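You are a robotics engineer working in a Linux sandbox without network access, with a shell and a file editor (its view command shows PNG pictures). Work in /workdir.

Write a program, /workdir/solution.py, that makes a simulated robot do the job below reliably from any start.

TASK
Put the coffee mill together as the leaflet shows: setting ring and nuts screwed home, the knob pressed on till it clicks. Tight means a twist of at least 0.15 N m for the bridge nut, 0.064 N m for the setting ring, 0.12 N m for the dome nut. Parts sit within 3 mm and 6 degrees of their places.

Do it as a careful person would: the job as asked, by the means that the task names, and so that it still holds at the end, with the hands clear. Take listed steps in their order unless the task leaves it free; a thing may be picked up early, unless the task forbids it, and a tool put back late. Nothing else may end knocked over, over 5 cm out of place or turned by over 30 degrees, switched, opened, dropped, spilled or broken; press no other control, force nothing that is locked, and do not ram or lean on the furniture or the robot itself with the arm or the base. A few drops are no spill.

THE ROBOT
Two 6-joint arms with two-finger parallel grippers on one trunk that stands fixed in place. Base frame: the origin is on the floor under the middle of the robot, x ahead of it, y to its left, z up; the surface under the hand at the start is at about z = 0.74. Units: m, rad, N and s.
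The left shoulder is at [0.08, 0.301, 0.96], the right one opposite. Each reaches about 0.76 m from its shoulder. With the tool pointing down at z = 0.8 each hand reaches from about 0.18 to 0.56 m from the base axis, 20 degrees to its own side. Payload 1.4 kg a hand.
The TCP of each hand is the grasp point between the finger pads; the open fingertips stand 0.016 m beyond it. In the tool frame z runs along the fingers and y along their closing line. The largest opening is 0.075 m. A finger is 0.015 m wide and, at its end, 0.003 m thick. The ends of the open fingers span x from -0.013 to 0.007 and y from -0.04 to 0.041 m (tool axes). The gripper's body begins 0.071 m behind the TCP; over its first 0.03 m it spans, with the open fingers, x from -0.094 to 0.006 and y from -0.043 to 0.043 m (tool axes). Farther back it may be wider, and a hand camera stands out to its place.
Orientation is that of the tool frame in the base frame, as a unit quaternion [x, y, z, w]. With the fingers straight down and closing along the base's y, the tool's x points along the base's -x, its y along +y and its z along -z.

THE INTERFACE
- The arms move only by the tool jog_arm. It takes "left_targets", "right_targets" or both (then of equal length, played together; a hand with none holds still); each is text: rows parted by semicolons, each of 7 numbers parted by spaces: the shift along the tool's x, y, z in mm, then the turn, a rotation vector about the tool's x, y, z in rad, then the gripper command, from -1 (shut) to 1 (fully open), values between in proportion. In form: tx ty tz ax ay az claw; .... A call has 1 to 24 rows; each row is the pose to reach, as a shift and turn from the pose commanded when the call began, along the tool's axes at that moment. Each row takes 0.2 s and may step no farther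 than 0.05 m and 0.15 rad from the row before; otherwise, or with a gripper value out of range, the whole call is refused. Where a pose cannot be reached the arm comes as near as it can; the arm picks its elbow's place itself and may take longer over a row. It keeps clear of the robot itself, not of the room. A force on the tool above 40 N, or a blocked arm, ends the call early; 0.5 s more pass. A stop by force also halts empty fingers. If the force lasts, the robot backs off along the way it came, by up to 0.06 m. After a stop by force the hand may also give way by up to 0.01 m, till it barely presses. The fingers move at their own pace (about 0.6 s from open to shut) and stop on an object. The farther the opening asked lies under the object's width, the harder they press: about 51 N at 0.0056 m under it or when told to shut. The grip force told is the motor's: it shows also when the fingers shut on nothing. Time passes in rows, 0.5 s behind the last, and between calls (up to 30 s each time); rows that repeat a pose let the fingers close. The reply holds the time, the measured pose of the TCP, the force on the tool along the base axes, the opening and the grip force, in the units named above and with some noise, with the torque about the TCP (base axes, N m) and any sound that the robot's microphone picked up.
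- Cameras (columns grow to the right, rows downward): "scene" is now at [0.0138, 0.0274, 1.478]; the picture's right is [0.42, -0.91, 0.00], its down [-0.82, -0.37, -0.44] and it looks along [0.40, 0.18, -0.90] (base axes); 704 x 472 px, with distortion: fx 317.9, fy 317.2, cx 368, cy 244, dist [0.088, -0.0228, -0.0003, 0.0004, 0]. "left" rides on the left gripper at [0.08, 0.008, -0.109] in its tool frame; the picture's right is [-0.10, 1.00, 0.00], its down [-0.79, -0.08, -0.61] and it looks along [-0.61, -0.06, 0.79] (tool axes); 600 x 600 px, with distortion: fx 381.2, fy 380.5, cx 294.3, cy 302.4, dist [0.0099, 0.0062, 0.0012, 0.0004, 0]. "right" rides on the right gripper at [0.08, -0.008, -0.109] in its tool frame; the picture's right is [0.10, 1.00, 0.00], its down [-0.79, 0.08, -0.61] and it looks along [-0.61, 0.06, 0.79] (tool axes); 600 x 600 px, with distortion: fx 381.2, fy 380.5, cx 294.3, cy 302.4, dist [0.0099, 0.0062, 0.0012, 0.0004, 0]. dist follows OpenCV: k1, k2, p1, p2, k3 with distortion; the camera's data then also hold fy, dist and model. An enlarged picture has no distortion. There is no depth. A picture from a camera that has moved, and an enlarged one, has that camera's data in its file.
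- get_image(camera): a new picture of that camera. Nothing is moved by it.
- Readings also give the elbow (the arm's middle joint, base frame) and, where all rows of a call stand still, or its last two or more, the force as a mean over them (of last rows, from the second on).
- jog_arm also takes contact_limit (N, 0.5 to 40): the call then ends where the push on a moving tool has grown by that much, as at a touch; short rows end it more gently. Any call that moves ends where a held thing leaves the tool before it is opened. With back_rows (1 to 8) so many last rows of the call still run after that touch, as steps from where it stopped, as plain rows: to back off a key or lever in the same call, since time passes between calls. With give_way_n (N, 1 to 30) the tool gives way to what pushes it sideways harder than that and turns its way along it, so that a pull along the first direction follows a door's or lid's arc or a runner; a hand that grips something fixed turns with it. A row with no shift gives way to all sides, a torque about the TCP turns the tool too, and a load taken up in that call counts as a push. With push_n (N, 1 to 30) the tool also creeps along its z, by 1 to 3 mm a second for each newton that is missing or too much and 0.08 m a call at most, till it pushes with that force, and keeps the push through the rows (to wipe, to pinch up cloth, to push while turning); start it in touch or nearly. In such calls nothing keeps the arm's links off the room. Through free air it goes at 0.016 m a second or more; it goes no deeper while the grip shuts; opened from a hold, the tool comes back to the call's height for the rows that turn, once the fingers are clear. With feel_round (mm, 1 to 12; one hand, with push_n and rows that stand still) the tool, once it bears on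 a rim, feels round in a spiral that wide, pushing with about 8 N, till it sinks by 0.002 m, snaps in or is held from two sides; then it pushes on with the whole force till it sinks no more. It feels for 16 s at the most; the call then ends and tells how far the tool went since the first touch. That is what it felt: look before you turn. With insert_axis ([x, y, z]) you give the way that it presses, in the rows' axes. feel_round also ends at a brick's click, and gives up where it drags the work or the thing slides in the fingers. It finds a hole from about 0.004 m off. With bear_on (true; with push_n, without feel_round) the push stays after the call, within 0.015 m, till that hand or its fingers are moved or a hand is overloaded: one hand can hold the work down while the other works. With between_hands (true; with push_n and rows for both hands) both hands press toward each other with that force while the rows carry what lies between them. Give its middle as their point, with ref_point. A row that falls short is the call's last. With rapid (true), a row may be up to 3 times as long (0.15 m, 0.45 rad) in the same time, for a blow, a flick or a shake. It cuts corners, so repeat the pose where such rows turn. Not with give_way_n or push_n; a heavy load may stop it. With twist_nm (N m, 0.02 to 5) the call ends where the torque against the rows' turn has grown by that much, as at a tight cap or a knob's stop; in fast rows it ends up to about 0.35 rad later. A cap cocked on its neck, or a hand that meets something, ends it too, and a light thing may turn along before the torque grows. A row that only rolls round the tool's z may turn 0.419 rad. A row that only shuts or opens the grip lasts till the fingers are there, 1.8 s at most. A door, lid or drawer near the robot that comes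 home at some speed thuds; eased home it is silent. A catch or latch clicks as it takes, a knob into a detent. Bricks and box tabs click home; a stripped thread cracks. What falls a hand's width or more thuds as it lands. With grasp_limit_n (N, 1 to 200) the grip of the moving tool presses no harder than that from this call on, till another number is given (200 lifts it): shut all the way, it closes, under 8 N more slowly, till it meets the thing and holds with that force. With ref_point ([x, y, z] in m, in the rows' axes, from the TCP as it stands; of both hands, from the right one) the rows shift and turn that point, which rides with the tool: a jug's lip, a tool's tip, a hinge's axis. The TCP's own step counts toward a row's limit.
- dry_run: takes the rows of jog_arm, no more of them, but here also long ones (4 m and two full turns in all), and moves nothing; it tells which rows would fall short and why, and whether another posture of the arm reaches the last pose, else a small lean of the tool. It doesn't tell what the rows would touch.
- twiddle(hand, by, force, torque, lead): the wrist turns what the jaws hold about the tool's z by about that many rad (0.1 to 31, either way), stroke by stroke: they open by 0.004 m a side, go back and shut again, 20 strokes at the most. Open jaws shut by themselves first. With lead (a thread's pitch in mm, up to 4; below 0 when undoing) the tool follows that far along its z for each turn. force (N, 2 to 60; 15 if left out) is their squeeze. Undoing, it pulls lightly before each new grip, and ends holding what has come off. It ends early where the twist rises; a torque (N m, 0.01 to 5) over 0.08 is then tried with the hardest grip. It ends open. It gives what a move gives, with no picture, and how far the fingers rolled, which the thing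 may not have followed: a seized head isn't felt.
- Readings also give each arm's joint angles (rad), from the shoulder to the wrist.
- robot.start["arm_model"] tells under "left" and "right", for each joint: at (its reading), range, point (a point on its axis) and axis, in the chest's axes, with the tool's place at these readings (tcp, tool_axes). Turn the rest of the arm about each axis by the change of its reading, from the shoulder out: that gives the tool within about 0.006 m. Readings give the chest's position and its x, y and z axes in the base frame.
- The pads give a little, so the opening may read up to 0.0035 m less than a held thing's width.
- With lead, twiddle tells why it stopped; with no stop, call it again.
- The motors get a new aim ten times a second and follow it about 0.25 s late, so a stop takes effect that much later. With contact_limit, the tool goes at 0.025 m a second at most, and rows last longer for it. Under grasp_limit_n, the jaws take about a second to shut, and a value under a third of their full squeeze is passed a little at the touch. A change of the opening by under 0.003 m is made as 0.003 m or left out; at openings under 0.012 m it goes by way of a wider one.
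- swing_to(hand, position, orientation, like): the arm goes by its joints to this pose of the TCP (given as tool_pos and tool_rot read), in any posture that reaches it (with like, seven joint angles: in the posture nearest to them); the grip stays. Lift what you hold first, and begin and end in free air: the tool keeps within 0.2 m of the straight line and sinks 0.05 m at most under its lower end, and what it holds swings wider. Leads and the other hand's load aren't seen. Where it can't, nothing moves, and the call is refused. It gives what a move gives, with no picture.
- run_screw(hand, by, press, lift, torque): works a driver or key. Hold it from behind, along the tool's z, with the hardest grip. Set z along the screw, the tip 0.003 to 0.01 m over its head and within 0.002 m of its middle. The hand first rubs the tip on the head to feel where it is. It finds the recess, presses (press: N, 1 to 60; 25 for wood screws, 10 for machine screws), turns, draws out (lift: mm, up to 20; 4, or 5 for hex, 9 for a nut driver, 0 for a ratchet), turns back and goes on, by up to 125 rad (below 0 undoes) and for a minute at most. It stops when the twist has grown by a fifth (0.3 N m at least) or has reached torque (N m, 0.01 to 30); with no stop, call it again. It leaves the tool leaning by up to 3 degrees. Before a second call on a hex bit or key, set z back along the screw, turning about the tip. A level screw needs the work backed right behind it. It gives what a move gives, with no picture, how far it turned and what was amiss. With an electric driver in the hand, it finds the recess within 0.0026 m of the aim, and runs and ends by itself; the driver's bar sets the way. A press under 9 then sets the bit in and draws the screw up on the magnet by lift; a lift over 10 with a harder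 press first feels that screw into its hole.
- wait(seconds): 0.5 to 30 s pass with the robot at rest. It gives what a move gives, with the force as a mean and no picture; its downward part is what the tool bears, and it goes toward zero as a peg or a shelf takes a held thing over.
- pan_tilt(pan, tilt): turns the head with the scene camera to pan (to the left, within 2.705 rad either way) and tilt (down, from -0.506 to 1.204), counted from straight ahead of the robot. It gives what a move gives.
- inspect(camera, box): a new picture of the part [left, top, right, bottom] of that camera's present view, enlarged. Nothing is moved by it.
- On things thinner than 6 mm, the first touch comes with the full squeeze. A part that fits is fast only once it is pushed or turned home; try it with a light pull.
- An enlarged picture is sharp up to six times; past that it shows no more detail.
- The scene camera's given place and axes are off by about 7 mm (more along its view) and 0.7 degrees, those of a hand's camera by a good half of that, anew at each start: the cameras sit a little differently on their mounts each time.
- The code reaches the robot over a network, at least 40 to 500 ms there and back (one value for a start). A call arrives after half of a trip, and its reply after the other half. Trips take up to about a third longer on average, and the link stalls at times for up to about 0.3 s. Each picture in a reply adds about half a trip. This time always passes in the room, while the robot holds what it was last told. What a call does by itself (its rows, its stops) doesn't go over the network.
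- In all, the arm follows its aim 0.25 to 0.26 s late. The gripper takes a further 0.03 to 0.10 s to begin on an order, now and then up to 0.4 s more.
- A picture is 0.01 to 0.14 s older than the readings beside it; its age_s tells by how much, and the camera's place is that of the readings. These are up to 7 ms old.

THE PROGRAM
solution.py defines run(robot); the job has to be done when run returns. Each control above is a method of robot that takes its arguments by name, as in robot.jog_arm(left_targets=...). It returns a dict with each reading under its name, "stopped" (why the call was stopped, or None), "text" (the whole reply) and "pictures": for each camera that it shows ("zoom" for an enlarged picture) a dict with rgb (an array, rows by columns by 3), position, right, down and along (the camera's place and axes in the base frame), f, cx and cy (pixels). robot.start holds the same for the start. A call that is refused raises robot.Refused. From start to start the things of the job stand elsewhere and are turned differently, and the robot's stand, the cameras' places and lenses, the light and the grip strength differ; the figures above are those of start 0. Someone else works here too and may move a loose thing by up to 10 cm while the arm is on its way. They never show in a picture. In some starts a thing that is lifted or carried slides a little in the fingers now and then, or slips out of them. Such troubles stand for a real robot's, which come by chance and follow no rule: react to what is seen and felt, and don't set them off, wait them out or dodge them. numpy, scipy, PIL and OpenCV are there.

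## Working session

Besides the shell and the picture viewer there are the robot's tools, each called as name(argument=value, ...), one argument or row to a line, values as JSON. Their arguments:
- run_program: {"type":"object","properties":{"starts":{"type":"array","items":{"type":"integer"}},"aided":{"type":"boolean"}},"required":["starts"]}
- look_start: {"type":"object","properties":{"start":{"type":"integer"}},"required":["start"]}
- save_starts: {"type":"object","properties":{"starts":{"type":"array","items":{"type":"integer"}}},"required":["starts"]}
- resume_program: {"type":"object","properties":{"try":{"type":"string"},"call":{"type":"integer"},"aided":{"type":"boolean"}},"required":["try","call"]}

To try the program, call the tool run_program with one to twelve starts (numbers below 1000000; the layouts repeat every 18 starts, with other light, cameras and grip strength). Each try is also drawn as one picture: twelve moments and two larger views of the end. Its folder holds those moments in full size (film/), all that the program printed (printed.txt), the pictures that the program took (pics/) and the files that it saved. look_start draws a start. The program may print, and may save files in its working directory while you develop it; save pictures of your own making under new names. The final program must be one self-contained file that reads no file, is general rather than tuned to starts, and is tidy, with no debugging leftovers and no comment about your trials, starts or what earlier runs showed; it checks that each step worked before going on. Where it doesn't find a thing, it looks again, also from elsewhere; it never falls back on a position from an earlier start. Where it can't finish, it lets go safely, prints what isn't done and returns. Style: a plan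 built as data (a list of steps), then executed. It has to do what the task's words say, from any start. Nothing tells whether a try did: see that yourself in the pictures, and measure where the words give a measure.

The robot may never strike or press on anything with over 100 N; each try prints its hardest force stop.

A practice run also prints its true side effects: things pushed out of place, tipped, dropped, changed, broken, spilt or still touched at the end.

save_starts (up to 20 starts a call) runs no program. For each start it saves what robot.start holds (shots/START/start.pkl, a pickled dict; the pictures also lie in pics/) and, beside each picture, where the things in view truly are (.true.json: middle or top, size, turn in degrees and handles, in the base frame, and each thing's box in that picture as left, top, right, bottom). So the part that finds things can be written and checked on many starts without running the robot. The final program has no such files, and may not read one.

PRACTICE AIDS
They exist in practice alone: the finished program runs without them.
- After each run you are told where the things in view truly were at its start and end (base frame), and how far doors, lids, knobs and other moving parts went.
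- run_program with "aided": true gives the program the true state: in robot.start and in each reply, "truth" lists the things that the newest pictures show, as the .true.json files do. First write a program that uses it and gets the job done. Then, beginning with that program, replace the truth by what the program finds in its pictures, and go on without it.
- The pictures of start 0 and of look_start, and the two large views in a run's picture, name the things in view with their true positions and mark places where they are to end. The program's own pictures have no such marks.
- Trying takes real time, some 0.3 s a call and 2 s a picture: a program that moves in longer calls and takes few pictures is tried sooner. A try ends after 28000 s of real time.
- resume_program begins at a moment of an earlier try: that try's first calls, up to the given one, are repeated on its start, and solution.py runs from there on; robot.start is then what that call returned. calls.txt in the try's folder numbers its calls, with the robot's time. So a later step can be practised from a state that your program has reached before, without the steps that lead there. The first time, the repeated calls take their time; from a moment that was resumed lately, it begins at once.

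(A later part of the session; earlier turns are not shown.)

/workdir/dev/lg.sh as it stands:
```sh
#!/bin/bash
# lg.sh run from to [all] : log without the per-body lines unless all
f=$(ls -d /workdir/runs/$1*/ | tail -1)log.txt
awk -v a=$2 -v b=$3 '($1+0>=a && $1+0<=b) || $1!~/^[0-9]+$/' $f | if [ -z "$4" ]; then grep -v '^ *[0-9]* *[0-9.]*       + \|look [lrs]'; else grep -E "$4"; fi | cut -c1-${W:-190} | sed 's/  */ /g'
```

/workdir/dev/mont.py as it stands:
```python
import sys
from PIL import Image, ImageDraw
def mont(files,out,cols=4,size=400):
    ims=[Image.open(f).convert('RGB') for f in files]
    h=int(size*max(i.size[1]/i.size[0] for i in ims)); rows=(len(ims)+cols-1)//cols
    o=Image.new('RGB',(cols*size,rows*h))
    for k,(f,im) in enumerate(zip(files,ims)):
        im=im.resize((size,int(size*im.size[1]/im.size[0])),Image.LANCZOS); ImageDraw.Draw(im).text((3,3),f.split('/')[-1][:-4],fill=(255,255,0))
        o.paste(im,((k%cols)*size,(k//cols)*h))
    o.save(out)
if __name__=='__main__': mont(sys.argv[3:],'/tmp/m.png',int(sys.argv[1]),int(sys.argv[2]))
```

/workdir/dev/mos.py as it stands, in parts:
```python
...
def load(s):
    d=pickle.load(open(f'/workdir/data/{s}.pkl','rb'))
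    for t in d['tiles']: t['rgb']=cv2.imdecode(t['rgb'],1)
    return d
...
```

```bash
cd /workdir && cat > dev/calls.py <<'EOF'
# calls.py RUN a b [hand]
import sys,glob,pickle,numpy as np
np.set_printoptions(precision=2,suppress=True,linewidth=200)
C=pickle.load(open(glob.glob(f'/workdir/runs/{sys.argv[1]}*')[-1]+'/calls.pkl','rb'))
for c in C:
    if int(sys.argv[2])<=c['n']<=int(sys.argv[3]) and c['name'] in('jog_arm','swing_to'):
        a=c['args']; h=a.get('hand') or ('left' if 'left_targets' in a else 'right'); r=c.get('reply')
        if not r: print(c['n'],c['refused'][:150]); continue
        print(c['n'],r['t'],c['name'][:3],h[0],a.get(h+'_targets','').count(';')+1,(np.array(r[h+'_tool_pos'])*1e3).round(1),'F',np.array(r[h+'_force']).round(0),'w',r[h+'_width'],r[h+'_grasp_force'],(r['stopped'] or '')[:70],r.get('heard',''))
EOF
W=150 dev/lg.sh 031_start128 1113 1175 'ROUTE|CONFIRM|crank|settle|TROUBLE|ENDAT' | head -20; python3 dev/calls.py 031_start128 1143 1152; echo; W=170 dev/lg.sh 031_start127 1734 1880 'ROUTE|CONFIRM|knob|TROUBLE|heard|stopped|PRESS|PASSED' | head -42
```

```text
1113 1629.9 STEP 14 key crank
1118 1636.5 settle True 0 [ 0.4 0.7 -0.4 -0.1 -0.2 -0.1] -> [ 0.4 0.7 -0.4 -0.1 -0.2 -0.1]
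1126 1644.4 settle True 3 [ 2.6 1.1 1.2 -0.2 -0.4 0.7] -> [-0.1 -0.6 1.1 0.1 -0.3 -0.2]
1128 1648.2 settle True 0 [-0.6 -0. 0.7 0.2 0.1 -0.2] -> [-0.6 -0. 0.7 0.2 0.1 -0.2]
1128 1648.2 ENDAT 1.02 1.02 0.0048 [([0.333, 0.16, 0.845], 31.0, 0)] [([0.418, -0.128, 0.772], -89.0, 0)] 121.58119877642629
1131 1652.2 ROUTE crank left lean 20 direct [-0.79 1.07 1.01 0.8 0.24 0.72] 0.2s
1134 1656.7 + crank n204 q0.80 s 0.2 mv [ 0.3 0.2 -0.1 -0.1 0. 0.1] err 3.1 1.8 0.2 tilt 0.4/0 yaw 0.5
1135 1656.7 + crank n202 q0.59 s 6.2 mv [-0.3 -0.2 -0.1 0.3 -0. -0. ] err 3.1 1.8 0.2 tilt 0.4/0 yaw 0.5
1135 1656.7 CONFIRM crank True err 3 2 0 tilt 0/0 yaw 1
1137 1658.1 + crank n202 q0.74 s 0.9 mv [-0. -0.3 0.1 -0.2 0.1 -0. ] err 3.1 1.9 0.2 tilt 0.4/0 yaw 0.5
1139 1659.3 + crank n195 q0.74 s 3.6 mv [-0.4 -0.9 0.4 -0.1 -0. -0.1] err 3.1 1.9 0.2 tilt 0.4/0 yaw 0.5
1140 1660.3 settle True 1 [-1. 0.8 -3.1 0.4 0.4 0. ] -> [ 0.3 -1.2 2.8 -0.3 -0.3 -0. ]
1142 1661.7 + crank n202 q0.74 s 0.1 mv [-0. 0.1 0.2 -0.1 -0.1 -0.1] err 3.1 1.8 0.2 tilt 0.4/0 yaw 0.5
1143 1662.7 settle True 1 [-1.3 -0.4 -3.9 0.2 0.3 0.1] -> [-1.1 -0.8 0. 0.1 0. -0.3]
1146 1666.3 TROUBLE the crank is not between the fingers
1153 1678.0 settle True 2 [-0.7 -1.7 -0.8 -0.2 -0. -0.1] -> [-0.7 -0.6 -0.7 0.1 -0.1 -0.4]
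1155 1679.8 settle True 0 [-0.7 -0.5 -0.5 0. -0.1 -0.2] -> [-0.7 -0.5 -0.5 0. -0.1 -0.2]
1155 1679.8 ENDAT 1.03 1.02 0.0048 [([0.333, 0.16, 0.845], 31.0, 0)] [([0.418, -0.128, 0.772], -89.0, 0)] 121.3875102163331
1143 1662.7 jog l 1 [416.3 -90.9 778.4] F [-5.  6.  2.] w 0.0378 0.0  
1144 1663.7 jog l 1 [416.  -90.6 777.2] F [-4.  5.  0.] w 0.0296 36.5  
1145 1664.7 jog l 1 [417.  -92.2 777.7] F [ 1. -1.  1.] w 0.0376 0.0  
1146 1666.3 jog l 5 [415.4 -80.3 804.6] F [ 5. -5. -0.] w 0.0376 0.0  
1147 1667.3 swi l 1 [414.7 -79.8 803.5] F [ 0. -1.  1.] w 0.0376 0.0  
1148 1673.6 jog l 23 [332.7 159.7 929. ] F [ 1. -2.  2.] w 0.0156 0.0  
1150 1675.9 jog l 7 [334.5 158.4 896.1] F [-1.  0.  1.] w 0.0156 0.1  
1152 1677.2 jog l 1 [334.6 156.6 896. ] F [-2.  0.  0.] w 0.0156 0.1  

1734 2614.2 STEP 16 press knob
1734 2614.2 ROUTE knob right lean 27 direct [ 0.92 1.04 1.29 1.25 0.15 -0.31] 0.3s
1738 2623.1 - knob n137 q0.45 s52.7 mv [ 8.3 -0.8 -1.2 0.4 4.7 -0.1] err 13.0 -1.4 1.0 tilt 76.5/76
1739 2623.1 - knob n240 q0.10 s 0.4 mv [-0.1 0.2 -0.1 0.1 0.1 -0.1] err 13.0 -1.6 1.0 tilt 76.5/76
1739 2623.1 ? knob m0.76 q0.80 [ 0.28 -0.07 0.76] 0.3s
1739 2623.1 FOUND knob 0.76 [ 0.28 -0.07 0.76] err 6 0 1 tilt 79/76
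1739 2623.1 CONFIRM knob False err 6 0 1 tilt 79/76
1739 2623.1 ROUTE knob left lean 29 direct [-0.95 0.62 1.91 0.23 0.34 0.7 ] 0.2s
1746 2642.6 + knob n157 q0.74 s 1.2 mv [-0.9 -0.6 -0.1 1.4 -0.6 -0. ] err 6.0 0.2 0.9 tilt 77.7/76
1747 2642.6 + knob n216 q0.68 s 0.4 mv [-0. -0.2 -0.1 0.2 -0.1 -0.1] err 6.2 0.2 1.0 tilt 77.5/76
1747 2642.6 ? knob m0.64 q0.68 [ 0.28 -0.07 0.76] 0.2s
1747 2642.6 CONFIRM knob True err 6 0 1 tilt 78/76
1749 2644.2 + knob n216 q0.68 s 0.3 mv [-0.2 0.1 -0.1 -0.1 0. 0. ] err 6.1 0.3 1.0 tilt 77.5/76
1751 2645.7 + knob n204 q0.68 s 0.5 mv [-0.4 0. 0.1 0. -0. 0. ] err 6.1 0.4 1.0 tilt 77.5/76
1754 2648.6 + knob n193 q0.77 s 0.2 mv [-0. -0.1 -0.1 -0.2 0.1 -0.1] err 6.1 0.4 1.1 tilt 77.6/76
1760 2654.8 took knob 0.0261 35.1 [ 1.2 -0.1 0. 0.6 -0.2 -0.2]
1762 2656.5 + knob n169 q0.81 s 0.7 mv [ 0.7 0.3 -0.2 -0.4 1.4 0.3] err 7.4 1.3 0.9 tilt 77.9/76
1762 2656.5 LIFTED knob [ 1. 0.5 -0.1 -0.2 -0.5 -0.8] Mz 0.0 F [ 0.2 -0.2 -2.3] lead [ 0. -13. -18. 15. -3. -2.] open 0.0261 35.0
1766 2665.2 + knob n166 q0.82 s 0.7 mv [ 0.1 -0.8 -0.1 1.3 -0.2 -2.2] err 5.0 0.4 -0.1 tilt 0.2/1
1769 2668.4 + knob n177 q0.80 s 0.7 mv [-0.1 -0.2 -0.1 0.7 0.6 2.9] err 5.2 0.0 0.3 tilt 0.1/1
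1773 2671.2 + knob n170 q0.80 s 0.2 mv [-0.1 -0.1 -0.1 0.4 0.2 1.3] err 5.2 -0.6 0.2 tilt 0.3/1
1775 2672.4 + knob n174 q0.81 s 0.1 mv [-0.1 -0.1 -0.1 0.3 0.1 0.9] err 4.9 -0.8 1.0 tilt 0.3/1
1775 2672.4 LINED knob [ 0.1 0.5 1. -0.1 0.5 0. ] z 166.1
1776 2674.5 PASSED 164.6 [ 0.1 0.7 5.7 -0.5 0.3 0. ] Mz 0.02 F [ 0.2 -0.7 1.6] lead [ 2. 6. 8. -5. 14. 5.] open 0.0261 55.7
1778 2677.7 PRESS [-0. -0. -8.] True [361.34 109.72 912.46] Mz -0.01 F [0.2 1.5 9.2] lead [ 4. 39. 29. 2. 120. 6.] open 0.0261 55.6
1779 2678.9 PRESS [ -0. -0. -13.] True [361.43 109.96 911.44] Mz -0.01 F [ 1.7 1.2 13.5] lead [ 1. 57. 44. 3. 202. 1.] open 0.0261 55.6
1780 2680.2 PRESS [ -0. -0. -18.] True [355.65 112.48 896.59] Mz 0.07 F [ 1.1 0.1 16.7] lead [ 2. 65. 32. 14. 241. -7.] open 0.0261 57.7
1781 2681.4 PRESS [ -0. -0. -23.] True [354.4 113.54 893.33] Mz 0.1 F [ 0.4 -3. 24.7] lead [ 1. 92. 61. -14. 341. -2.] open 0.0261 56.8
1782 2682.6 PRESS [ -0. -0. -28.] True [353.74 113.89 889.29] Mz 0.02 F [ 1.2 -2.4 27.3] lead [ 1. 105. 74. -19. 415. -3.] open 0.0261 55.9
1783 2683.8 PRESS [ -0. -0. -33.] True [354.16 114.15 887.05] Mz 0.07 F [ 1.5 -1. 34.5] lead [ -1. 130. 83. -24. 488. -12.] open 0.0261 56.0
1785 2685.2 SLIDE? knob
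1785 2685.2 - knob n196 q0.25 s 3.2 mv [-0.2 -2. -2.7 7. 0.1 0.7] err 9.1 2.0 -3.8 tilt 9.2/47
1786 2687.0 jog_arm {'heard': 'thud'}
1788 2689.4 - knob n216 q0.09 s 6.2 mv [-2.3 1.2 -2.7 -0.7 0.1 -0.5] err -111.0 -49.4 135.7 tilt 0.9/76
1788 2689.4 TROUBLE the knob is not seen on its seat
1814 2706.6 ? knob m0.77 q0.81 [0.48 0.17 0.75] 0.4s
1814 2706.6 FOUND knob 0.77 [0.48 0.17 0.75] err 5 0 -0 tilt 77/76
1814 2706.6 ROUTE knob left lean 37 direct [-0.15 0.78 1.69 0.49 0.62 1.26] 0.1s
1818 2721.4 + knob n160 q0.79 s 1.9 mv [ 1. -0.5 -0.2 -1.2 0.7 2.2] err 6.1 0.2 -1.0 tilt 77.9/76
1819 2721.4 + knob n199 q0.70 s 0.4 mv [ 0.4 0.2 -0.2 -0.2 0.8 -0.6] err 6.1 0.2 -0.9 tilt 77.9/76
1819 2721.4 ? knob m0.67 q0.71 [0.48 0.17 0.75] 0.2s
1819 2721.4 CONFIRM knob True err 6 0 -1 tilt 78/76
```

```bash
cd /workdir && W=150 dev/lg.sh 031_start127 1766 1785 'crank' | head -6; python3 dev/calls.py 031_start127 1774 1780; W=170 dev/lg.sh 031_start127 1830 1860 'TROUBLE|heard|stopped|PRESS|PASSED|LINED' | head; ls runs/031_start127/ov | awk '$1>"1830"' | head -12 | tr '\n' ' '; python3 dev/mont.py 3 420 runs/031_start127/ov/{1766,1775,1785}.jpg runs/031_start128/ov/{1134,1142}.jpg runs/031_start133/ov/0550.jpg
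```

```text
1766 2665.2 - crank n127 q0.31 s 0.8 mv [-0.1 -0.3 -0.2 -0.2 0. 0. ] err 10.0 1.4 -0.4 tilt 0.2/0 yaw 6.8
1769 2668.4 - crank n129 q0.23 s 0.5 mv [-0.2 -0.1 0.2 -0.1 0.1 -0. ] err 10.2 1.4 -0.4 tilt 0.2/0 yaw 6.8
1773 2671.2 - crank n132 q0.25 s 0.2 mv [ 0. -0. -0.1 -0.1 0.1 0.2] err 10.3 1.3 -0.4 tilt 0.2/0 yaw 6.8
1775 2672.4 - crank n130 q0.24 s 0.3 mv [ 0.1 -0. -0.2 -0.1 -0.1 -0.1] err 10.3 1.3 -0.4 tilt 0.2/0 yaw 6.8
1785 2685.2 - crank n106 q0.15 s 0.3 mv [ 0.1 -0.1 -0.1 -0.1 -0.2 0. ] err 22.3 5.3 0.6 tilt 0.2/2 yaw 24.9
1774 2672.4 jog l 1 [363.3 119.4 922.8] F [ 1. -1.  0.] w 0.0261 56.2  
1776 2674.5 jog l 5 [364.  120.2 914.8] F [ 0. -1.  2.] w 0.0261 55.7  
1777 2676.5 jog l 7 [365.5 118.9 904.4] F [-0.  0.  3.] w 0.0261 55.8  
1778 2677.7 jog l 3 [363.8 117.9 902.2] F [0. 2. 9.] w 0.0261 55.6  
1779 2678.9 jog l 3 [363.5 117.7 901.2] F [ 2.  1. 14.] w 0.0261 55.6  
1780 2680.2 jog l 3 [357.  120.6 886.6] F [ 1.  0. 17.] w 0.0261 57.7  
1841 2748.1 LINED knob [-0.5 0.2 1.6 -0.6 0.7 0. ] z 165.5
1842 2750.1 PASSED 164.6 [ 1.5 -0.1 6.6 -0.7 -0. 0. ] Mz -0.01 F [0. 0.7 1.7] lead [ 5. 4. 9. -14. 13. 11.] open 0.0261 55.8
1844 2753.3 PRESS [-0. -0. -8.] True [353.33 111.29 898.21] Mz 0.0 F [ 1.4 -0.6 7.2] lead [ 4. 28. 23. 12. 65. 1.] open 0.0261 56.0
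1845 2754.5 PRESS [ -0. -0. -13.] True [352.83 111.57 896.7 ] Mz 0.02 F [ 0.4 0. 14.4] lead [ 1. 58. 44. 14. 170. -7.] open 0.0261 55.7
1846 2755.7 PRESS [ -0. -0. -18.] True [351.82 110.59 895.77] Mz 0.02 F [ 2.4 -0.8 18.2] lead [ 2. 76. 61. 14. 235. -6.] open 0.0261 56.5
1847 2757.0 PRESS [ -0. -0. -23.] True [350.47 112.39 892.63] Mz -0.04 F [ 1.5 1.1 24.7] lead [ 1. 93. 67. 17. 299. -15.] open 0.0261 55.8
1848 2758.2 PRESS [ -0. -0. -28.] True [349.62 111.72 888.91] Mz -0.01 F [ 3.9 -3.1 30.2] lead [ 1. 107. 83. 20. 361. -13.] open 0.0261 55.6
1849 2759.4 PRESS [ -0. -0. -33.] True [349.68 111.76 887.16] Mz -0.04 F [ 1.8 0. 34.7] lead [ -0. 132. 94. 18. 425. -19.] open 0.0261 55.6
1852 2762.2 jog_arm {'heard': 'thud'}
1854 2764.4 TROUBLE the knob is not seen on its seat
1833.jpg 1836.jpg 1841.jpg 1851.jpg 1854.jpg 1880.jpg 
```

View /tmp/m.png

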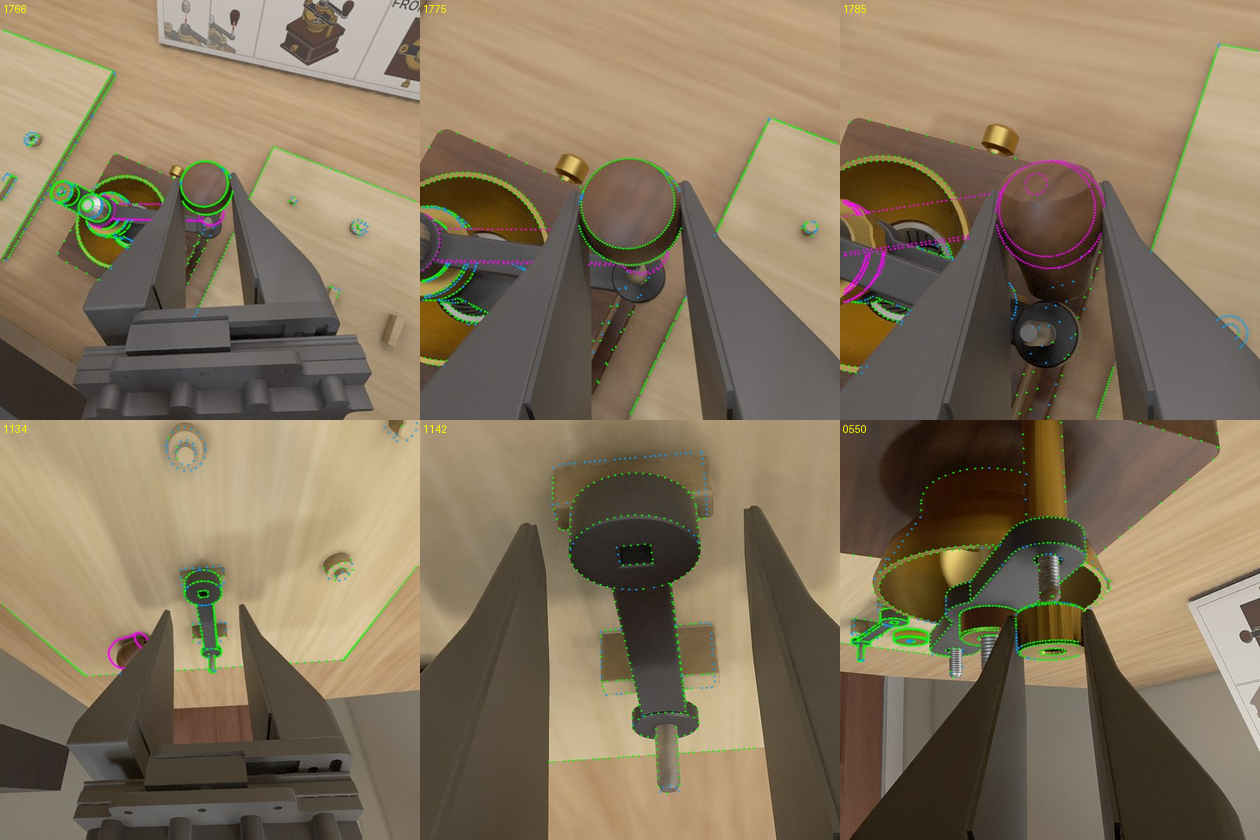

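```bash
cd /workdir && W=150 dev/lg.sh 031_start133 510 575 'ROUTE|took|LINED|nut 1' | awk 'NR<3||NR>8' | head -14; python3 dev/calls.py 031_start133 548 562; echo; W=170 dev/lg.sh 031_start129 42 175 'SITES|ROUTE|LIFTED|TROUBLE|FOUND|stopped|CONFIRM|LINED|PUT' | head -18; echo;  W=150 dev/lg.sh 031_start130 337 470 'ROUTE|LIFTED|TROUBLE|FOUND|stopped|CONFIRM|PUT' | head -22
```

```text
 510 698.9 STEP 9 screw bridge nut 1
 510 698.9 ROUTE bridge nut 1 left lean 20 direct [-0.45 1.07 1.13 0.75 -0.29 0.53] 0.5s
 525 733.7 + bridge nut 1 n198 q0.81 s 1.0 mv [-0.2 -0.4 -0.4 -0.2 -0. 0.2] err -0.7 -0.5 -0.1 tilt 42.1/42
 528 737.6 took bridge nut 1 0.0177 35.6 [ 1.5 0. 1.1 -0.1 0.8 0.1]
 530 739.4 SLIDE? bridge nut 1
 530 739.4 + bridge nut 1 n158 q0.83 s 0.8 mv [ 0.3 2. -1.1 -1.1 0.1 0.3] err -0.5 1.1 -0.2 tilt 40.8/41
 530 739.4 LIFTED bridge nut 1 [ 0.3 0.1 -0.6 -0.2 -0.3 0.2] Mz -0.02 F [-2.5 0.7 -3.7] lead [ 1. -23. -8. 7. 1. 2.] open 0.0177 35.8
 534 753.4 + bridge nut 1 n144 q0.63 s 0.3 mv [ 0.1 0.2 -0.5 -0.7 0.1 0.3] err -1.5 1.3 -0.2 tilt 0.1/1
 536 755.5 + bridge nut 1 n159 q0.75 s 0.6 mv [ 0.1 0.2 -1.9 -0.4 0. 0.1] err -2.2 2.4 0.1 tilt 0.8/2
 540 759.0 + bridge nut 1 n156 q0.74 s 0.3 mv [ 0.1 0.1 -1. -0.3 0. 0.2] err -2.8 2.4 0.4 tilt 0.3/1
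 540 759.0 LINED bridge nut 1 [ 0.4 -0.3 -0.2 0.2 0.4 -0. ] z 131.1
 543 762.7 + bridge nut 1 n159 q0.76 s 0.2 mv [ 0.1 0.1 -1. 0.6 0. 0.2] err -3.2 2.4 0.9 tilt 0.8/2
 547 766.1 + bridge nut 1 n160 q0.75 s 0.1 mv [-0.1 0.1 -0.6 0. -0. -0.1] err -3.2 3.1 0.1 tilt 0.5/2
 550 768.5 + bridge nut 1 n168 q0.72 s 0.1 mv [ 0.1 0. -0.3 -0.1 0. 0.2] err -3.4 2.8 0.6 tilt 0.2/1
548 767.5 jog l 1 [317.5  96.1 886.5] F [-1. -1. -1.] w 0.0177 35.0  
549 768.5 jog l 1 [316.8  96.6 886.2] F [ 0. -1. -2.] w 0.0177 35.8  
551 771.2 jog l 7 [320.8  93.3 883.1] F [-1.  1.  3.] w 0.0177 34.8  
552 772.8 jog l 4 [316.8  96.5 885.3] F [-1.  0. -3.] w 0.0177 34.9  
554 774.3 jog l 1 [317.   96.6 885.3] F [-0. -2. -1.] w 0.0177 35.2  
555 775.2 jog l 1 [317.6  97.3 885. ] F [ 1. -1.  0.] w 0.0177 35.2  
556 776.1 jog l 1 [317.6  97.3 885. ] F [-2.  0. -1.] w 0.0177 34.8  
557 777.0 jog l 1 [317.6  95.7 885.6] F [ 1. -0.  1.] w 0.0177 34.7  
558 778.0 jog l 1 [318.1  96.3 885.6] F [ 2. -1.  0.] w 0.0177 35.1  
559 779.1 jog l 1 [316.9  97.4 884.9] F [ 1. -1.  0.] w 0.0177 35.0  
560 780.1 jog l 1 [317.1  97.2 885. ] F [ 2. -2. -0.] w 0.0177 34.6  
562 781.6 jog l 1 [316.8  96.6 885. ] F [-1.  1. -1.] w 0.0177 34.9  

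 42 53.3 SITES [0.36 0.1 ] -85 13.8 best [0.34 0.08] 120 0.4 97 2.3s
 42 53.3 ROUTE case right lean 20 direct [ 0.85 1.02 0.93 0.95 -0.25 -0.78] 0.1s
 50 78.0 CONFIRM case True err -4 5 1 tilt 0/0 yaw -1
 69 95.2 LIFTED case [-2.4 -4.3 11. 5. -5. -1. ] Mz -0.29 F [-4.4 -2.6 -7.3] lead [ 3. -20. -22. 10. 7. -1.] open 0.04 21.9
 70 96.2 swing_to {'stopped': 'stopped (right hand): the held thing left the tool; the commanded pose is now the measured one', 'stopped (right hand)': 'the held th
 72 104.2 TROUBLE the case has slipped out of the fingers
 97 113.3 FOUND case 0.7 [0.36 0.1 0.8 ] err -3 5 -1 tilt 0/0 yaw 180
 97 113.3 SITES [0.36 0.1 ] 94 3.7 best [0.34 0.08] 120 0.4 97 2.3s
 97 113.3 ROUTE case left lean 10 direct [-0.54 0.6 1.68 0.76 0.14 0.95] 0.1s
 102 129.2 CONFIRM case True err -4 4 0 tilt 0/0 yaw 180
 118 143.0 LIFTED case [-0.6 2.3 3. -2.9 -0.4 0.3] Mz 0.03 F [ 1.4 -0.8 -7.9] lead [ -3. -30. -12. 11. -2. 1.] open 0.0409 35.5
 126 152.9 PUT
 126 152.9 SITES [0.34 0.08] 120 0.4 best [0.34 0.08] 120 0.4 97 2.3s
 126 152.9 ROUTE drawer left lean 10 direct [ 0.27 0.48 2. 0.61 -0.16 -1.23] 0.2s
 130 162.1 CONFIRM drawer True err -6 4 -1 tilt 0/0 yaw 0
 140 171.4 LIFTED drawer [ 0.4 0. -1.1 0.3 -0.3 0.6] Mz 0.02 F [-0.7 0.2 -2.7] lead [ 3. -17. -13. 8. -3. 4.] open 0.0078 33.1
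 151 193.8 LINED drawer [ 0.1 -0.2 0.9 0.3 -0.2 -0.2] z 11.6
 158 198.8 LINED drawer [ 0.3 0.2 1.1 -0.2 -0.1 0. ] z 11.4

 337 439.8 ROUTE bush right lean 20 [ 0.24 -0.13 0.76] [0.48 1.06 1.09 0.69 0.18 0.53] 2.3s
 346 470.3 CONFIRM bush False err 7 -2 0 tilt 91/90
 346 470.3 ROUTE bush right lean 29 [ 0.28 -0.13 0.76] [0.52 0.96 1.34 0.41 0.27 0.51] 1.8s
 350 476.2 CONFIRM bush True err 6 -2 0 tilt 91/90
 364 488.8 LIFTED bush [-1.6 -0. 0.4 -0. -0.3 -0. ] Mz -0.01 F [ 0. -1.1 -3.3] lead [ -1. -19. -17. 13. -2. -2.] open 0.0195 34.9
 373 504.1 PUT
 373 504.1 ROUTE bush right lean 41 direct [ 0.98 1.06 1.45 1.26 0.36 -0.45] 0.3s
 377 511.2 CONFIRM bush True err 4 -2 -1 tilt 90/90
 382 517.1 jog_arm {'stopped': 'stopped in row 1 (right hand): the arm was blocked (forearm on something outside); the commanded pose is now the m
 384 518.8 jog_arm {'stopped': 'stopped in row 1 (right hand): the arm was blocked (forearm on something outside); the commanded pose is now the m
 387 521.7 jog_arm {'stopped': 'stopped in row 1 (right hand): the arm was blocked (forearm on something outside); the commanded pose is now the m
 389 524.5 jog_arm {'stopped': 'stopped in row 7 (right hand): the arm was blocked (forearm on something outside); the commanded pose is now the m
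 391 526.0 jog_arm {'stopped': 'stopped in row 1 (right hand): the arm was blocked; the commanded pose is now the measured one', 'the right forear
 393 527.7 jog_arm {'stopped': 'stopped in row 1 (right hand): the arm was blocked; the commanded pose is now the measured one', 'the right forear
 396 530.4 jog_arm {'stopped': 'stopped in row 1 (right hand): the arm was blocked (forearm on something outside); the commanded pose is now the m
 400 535.8 TROUBLE the bush is not between the fingers
 425 545.5 FOUND bush 0.68 [ 0.28 -0.12 0.76] err 4 -1 1 tilt 91/90
 425 545.5 ROUTE bush left lean 41 direct [-0.98 0.67 1.95 -0.1 0.39 0.49] 0.3s
 430 561.5 CONFIRM bush True err 4 -1 0 tilt 90/90
 443 574.0 LIFTED bush [-0.4 -0.1 -0.3 -0. 0.6 0. ] Mz -0.02 F [-1.4 0.6 -2.6] lead [ 1. -18. -13. 12. 2. 4.] open 0.0195 35.3
```

```bash
cd /workdir && wc -l src/* && cat dev/cfg.py && cat src/90_plan.py src/87_screw.py
```

```text
    12 src/00_head.py
    85 src/10_geometry.py
    99 src/20_mesh.py
   184 src/30_view.py
    80 src/35_kinematics.py
    82 src/40_shapes.py
    48 src/42_hand.py
    36 src/45_rest.py
    96 src/50_belief.py
   130 src/55_match.py
    92 src/60_arm.py
   133 src/62_world.py
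   193 src/65_rig.py
   115 src/70_eyes.py
   193 src/72_search.py
   111 src/75_holds.py
   119 src/77_route.py
   123 src/78_finder.py
   124 src/80_hands.py
   266 src/85_mill.py
   226 src/87_screw.py
    62 src/90_plan.py
  2609 total

# ---------------------------------------------------------------- the plan

PLAN = [
    Step('find', 'case'),
    Step('stand', 'case'),
    Step('slide', 'drawer', -39, (63.3, 54.6), drop=26),
    Step('shut', 'drawer', -39),
    Step('lower', 'ring burr', 62, (72,)),
    Step('lower', 'spindle', 53, (58,)),
    Step('lower', 'funnel', 72, (157, 80), 'ring burr'),
    Step('lower', 'bridge', 108, (157, 128.4)),
    Step('lower', 'bush', 110, (156.5, 147, 136, 116), 'spindle'),
    Step('screw', 'bridge nut 1', 116.4, (128.4,), x=51, thread=6.5, pitch=1.0, torque=0.25),
    Step('screw', 'bridge nut 2', 116.4, (128.4,), x=-51, thread=6.5, pitch=1.0, torque=0.25),
    Step('lower', 'thrust washer', 125, (156.5, 147, 136), 'spindle', drop=1),
    Step('screw', 'setting ring', 127, (156.5, 147), 'spindle', thread=5.5, pitch=1.25, torque=0.115, held='setting ring'),
    Step('lower', 'lock washer', 136, (156.5, 147), 'spindle', drop=1),
    Step('key', 'crank', 138, (156.5, 147), 'spindle'),
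    Step('screw', 'dome nut', 148, (156.5,), 'spindle', thread=5.5, pitch=1.0, torque=0.22, held='crank'),
    Step('press', 'knob', 147, (164.6,), 'crank', x=82),
    Step('point', 'dome nut', 152, guide='spindle'),
    Step('shut', 'drawer', -39),
]
ATTEMPTS = 5


def carry_out(mill, step):
    """Do a step, beginning it anew from how things then lie whenever it goes wrong."""
    for attempt in range(ATTEMPTS):
        try:
            if step.action != 'find':
                mill.hands.finder.seek(mill.case)
            return getattr(mill, step.action)(step)
        except Trouble as trouble:
            if attempt == ATTEMPTS - 1:
                raise
            if isinstance(trouble, Lost):
                trouble.body.known = False


def withdraw(hands):
    """Put down whatever is still held, and take both hands clear."""
    for arm in sorted(hands.world.arms.values(), key=lambda arm: not arm.load):
        with contextlib.suppress(Trouble):
            if arm.load:
                hands.put_down(arm, *stages(hands.world, arm.load))
        with contextlib.suppress(Trouble):
            hands.rig.park(arm)


def run(robot):
    rig = Rig(robot, World(robot.start))
    mill = Mill(Hands(rig, Eyes(rig)))
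    left = list(PLAN)
    try:
        while left:
            carry_out(mill, left[0])
            left.pop(0)
        print('The mill is put together.')
    except Trouble as trouble:
        print(f'Stopped, as {trouble}. Not done:', ', '.join(dict.fromkeys(step.name for step in left)))
    withdraw(mill.hands)
# ---------------------------------------------------------------- turning things on their axis

class Turning:
    """The left hand stands upright over a step's axis, its fingertips at a height, and turns what it pinches there."""

    def __init__(self, mill, step, body, width, tips):
        self.mill, self.rig, self.eyes, self.world, self.step = mill, mill.rig, mill.eyes, mill.world, step
        self.arm, self.helper = self.world.arms['left'], self.world.arms['right']
        self.body, self.width, self.opening, self.tips = body, width, width + 0.010, tips
        self.engaged = []
        T = self.tool(0)
        self.rolls = np.arange(-24, 25) * 0.1 - inverse(self.arm.hand, T)[5]
        self.tools = np.array([T @ turn(z=roll) for roll in self.rolls])
        self.reached = np.array([leeway(self.arm.solve(tool)) > 0.08 for tool in self.tools])
        things = self.world.obstacles(self.arm, mill.case, arms=False)
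        self.reached = self.clear_of(things[things[:, 2] > T[2, 3] - TIP + 0.003])
        self.first, self.last = self.widest(self.reached)

    def tool(self, roll):
        """The tool's pose at this roll, which counts clockwise."""
        place = self.mill.place(self.step, self.tips()) @ shift(z=TIP)
        return pose(swing(UP, place[:3, 2]) @ DOWN[:3, :3], place[:3, 3]) @ turn(z=roll)

    def clear_of(self, obstacles):
        """Which rolls are reached with the hand clear of these obstacles."""
        def clear(tool):
            fingers, rest = self.world.clearance(self.arm.hand, tool, self.opening, obstacles, floor=False)
            return fingers > 0.0025 and rest > 0.012
        return np.array([reached and clear(tool) for tool, reached in zip(self.tools, self.reached)])

    def widest(self, free):
        """The ends of the longest stroke within the free rolls."""
        runs = [list(run) for good, run in itertools.groupby(range(len(free)), free.__getitem__) if good]
        best = max(runs, key=len, default=[0])
        return self.rolls[best[0]], self.rolls[best[-1]]

    def rolled(self):
        middle = (self.first + self.last) / 2
        return middle + yaw_of(inv(self.tool(middle)) @ self.arm.T)

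    def roll(self, to, pitch=0.0, pace=1.7):
        now = self.rolled()
        rolls = np.linspace(now, to, int(abs(to - now)) + 2)[1:]
        return self.rig.glide(self.arm, *(self.tool(roll) @ shift(z=pitch * abs(roll - now) / (2 * np.pi)) for roll in rolls),
                              pace=pace, rapid=pace > 1)

    def come_down(self, roll):
        if abs(self.last - self.first) < 0.5:
            raise Trouble(f'the {self.body.name} is out of reach')
        self.rig.travel(self.arm, self.arm.nearest(shift(z=0.035) @ self.tool(roll)), self.opening)
        if self.world[self.step.name] not in self.eyes.look(self.arm):
            raise Lost(self.world[self.step.name], 'is not on the mill')
        self.engaged.append((self.arm, self.opening))
        self.rig.glide(self.arm, self.tool(roll), pace=0.3)

    def look(self):
        body = self.world[self.step.name]
        self.mill.on_axis(self.step, 0.8 * MM)
        self.mill.case.unsettle((0.5 * MM, 0.5 * MM, 0), (0, 0, 0.008))
        self.eyes.take_in(self.eyes.picture(self.arm.hand, apply(body.T, body.shape.corners), 300))

    def regrip(self, roll, squeeze):
        rig, arm = self.rig, self.arm
        if not arm.asked:
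            rig.grip(arm, self.opening, relaxed=True)
            self.roll(roll)
        self.look()
        rig.settle(arm, self.tool(roll), tolerances=(1.5 * MM, 1.5 * MM, 1.3 * MM, 0.03, 0.03, 0.06))
        rig.grip(arm, 0.0, squeeze)
        if abs(arm.opening - self.width) > 0.0045:
            raise Lost(self.body, 'is not between the fingers')

    def end_at(self, roll):
        self.roll(roll, pace=0.6)
        self.rig.settle(self.arm, self.tool(roll), tolerances=(2.5 * MM, 2.5 * MM, 2.5 * MM, 0.05, 0.05, 0.012))

    def __enter__(self):
        return self

    def __exit__(self, *_):
        for arm, opening in reversed(self.engaged):
            self.rig.grip(arm, opening, relaxed=True)
            self.rig.glide(arm, shift(z=0.042) @ arm.T, pace=0.4)

    def square(self, yaw):
        """Turn the spindle until its square is in line with yaw. Fingers that shut on its corners try again askew."""
        middle = (self.first + self.last) / 2
        roll = middle + wrap(yaw_of(self.tool(middle)) - yaw, np.pi / 2)
        self.rig.park(self.helper)
        self.come_down(roll)
        for askew in (0.0, 0.7, 0.35):
            self.regrip(roll + askew * np.sign(middle - roll), 200)
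            if self.arm.opening < self.width - 0.0006:
                return self.end_at(roll)
        raise Trouble('the flats of the spindle are not found')

    def swivel(self, yaw):
        """Turn the spindle until the crank points along yaw."""
        crank, middle, most = self.world['crank'], (self.first + self.last) / 2, self.last - self.first - 0.4

        def miss():
            return np.clip(wrap(yaw_of(crank.T) - yaw), -most, most)

        self.rig.park(self.helper)
        self.come_down(middle - miss() / 2)
        self.regrip(middle - miss() / 2, 25)
        for doubt in (0.15, 0.03, 0.02):
            crank.unsettle(0, (0, 0, doubt), np.zeros(3))
            self.eyes.look(self.arm)
            if abs(miss()) < 0.012:
                break
            before = self.rolled()
            self.end_at(np.clip(before + miss(), self.first, self.last))
            crank.respin(before - self.rolled())


# Where the other hand holds a part against the turning, how wide it is there and how far the fingers reach past it
# (mm), and their pitches (degrees).
STEADY = {'setting ring': ((0, 0, 1.5), 35.0, 4.5, (-89, -86, -83, -80)),
          'crank': ((82, 0, 21), 11.0, 10, (-89, -83, -77, -68, -55, 50, 58, 66))}


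class Screwing(Turning):
    """Runs a threaded part down in strokes, with a grip that slips at the seat, and then tightens it.

    The setting ring is held still instead, and the spindle is turned backward into it."""

    def __init__(self, mill, step):
        body = mill.world[step.name]
        self.backward = step.held == step.name
        self.sense = -1 if self.backward else 1

        def tips():
            above = np.clip(mill.offset(step)[1], 0, step.thread + 1)
            return step.seat + (max(above + 11.5, 14) if self.backward else max(above + 1, 3.4))

        super().__init__(mill, step, body, SQUARE if self.backward else 2 * body.shape.high[0], tips)
        self.squeeze = 200 if self.backward else 0.3 / self.width

    def widest(self, free):
        return super().widest(free)[::self.sense]

    def side_hold(self):
        """The other hand's grip, and its pose against the point it holds, that leave the longest stroke free."""
        helper, body = self.helper, self.world[self.step.held]
        point, width, depth, pitches = STEADY[body.kind]
        place = pose(None, apply(body.T, np.array(point) * MM) - UP * (self.step.thread - 1) * MM * self.backward)
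        grips = [Grip(body, pose(), width, depth, pitch, 0) for pitch in np.radians(pitches)]
        for grip in grips:
            grip.cost, grip.back = 0.0, 0.003
        holds = Holds(self.world, helper, Station(spun(place, 36), UP * 0.04), grips, self.world.obstacles(helper, arms=False))
        if body.kind == 'crank':
            holds.costs[np.abs(holds.tools[..., :3, 1] @ body.T[:3, 1]) < 0.62] = np.inf
        strokes, fingers = {}, fingers_shape(width * MM).cloud()
        while (at := holds.best()) not in strokes:
            if at is None:
                raise Trouble(f'the {body.name} cannot be held from the side')
            hand = np.vstack([apply(holds.tools[at], fingers), helper.skin(helper.solve(holds.tools[at]), width * MM)])
            strokes[at] = self.widest(self.clear_of(hand))
            holds.costs[at] += 6 / (np.ptp(strokes[at]) + 0.3) - 1.3 if np.ptp(strokes[at]) > 0.55 else np.inf
        self.first, self.last = strokes[at]
        return grips[at[1]], inv(place) @ holds.tools[at]

    def steady(self):
        """Hold a part from the side with the other hand."""
        helper, body = self.helper, self.world[self.step.held]
        point = STEADY[body.kind][0]
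        grip, spin = self.side_hold()

        def tool(above):
            return pose(None, apply(body.T, np.array(point) * MM) + UP * above) @ spin

        self.rig.park(self.arm)
        self.rig.travel(helper, helper.solve(tool(0.04)), grip.opening)
        self.engaged.append((helper, grip.opening))
        for above in (0.036, 0.018, 0.0):
            self.rig.glide(helper, tool(above), pace=0.4)
            self.eyes.look(helper)
            self.rig.settle(helper, tool(above), tolerances=(2 * MM, 2 * MM, 1.5 * MM, 0.04, 0.04, 0.04))
        self.rig.grip(helper, 0.0, 14)
        if helper.opening < grip.width - 0.008:
            raise Lost(body, 'is not between the fingers')
        if body.kind == 'crank':
            self.rig.grip(helper, helper.opening + 0.007, relaxed=True)
            body.unsettle(0, (0, 0, 0.03), np.zeros(3))

    def twist(self):
        """The torque that the tool puts on the part (N m), less the wrist's own friction."""
        return self.sense * self.rig.reply[self.arm.hand + '_ft_torque'][2] - STICKING[5] * STIFFNESS[5]

    def tighten(self):
        """Turn on in small steps with the hardest grip, bearing down. Tells whether the torque was reached."""
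        rig, arm, twists = self.rig, self.arm, [0.0]
        self.regrip(self.first, 200)
        T, down = forward(arm.hand, arm.q), jacobian(arm.hand, arm.q)[2] * (0 if self.step.held else -4) / STIFFNESS
        for roll in np.arange(0.02, min(abs(self.last - self.first), 0.9), 0.035 if self.step.torque > 0.2 else 0.025):
            rig.command(arm, [inverse(arm.hand, T @ turn(z=self.sense * roll)) + down] * 2)
            twists.append(self.twist())
            if np.mean(twists[-2:]) > self.step.torque:
                return True
            if roll > 0.25 and max(twists) < 0.06:
                break
        return False

    def run(self):
        rig, arm, helper, step = self.rig, self.arm, self.helper, self.step
        if step.held:
            self.steady()
        else:
            rig.park(helper)
        self.come_down(self.first)
        stroke, holding = abs(self.last - self.first), forward(helper.hand, helper.q)
        for turns in np.arange(0, 2 * step.thread / step.pitch + 2, stroke / (2 * np.pi)):
            if self.backward:
                sunk = shift(z=-min(turns * step.pitch, step.thread - 1) * MM) @ holding
                rig.press(helper, -1.5 * UP, inverse(helper.hand, sunk), rows=1)
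            self.regrip(self.first, self.squeeze)
            whole = self.roll(self.last, 0.0 if self.backward else step.pitch * MM)
            if whole and self.twist() + self.sense * arm.lead[5] * STIFFNESS[5] < 0.21:
                self.body.sink(np.clip(self.mill.offset(step)[1], 0, step.pitch * stroke / (2 * np.pi)) * MM)
                continue
            if self.tighten():
                return
            if self.backward:
                rig.grip(helper, 0.0, min(rig.reply[helper.hand + '_grasp_force'] + 6, 26))
        raise Trouble(f'the {step.name} does not get tight')
```

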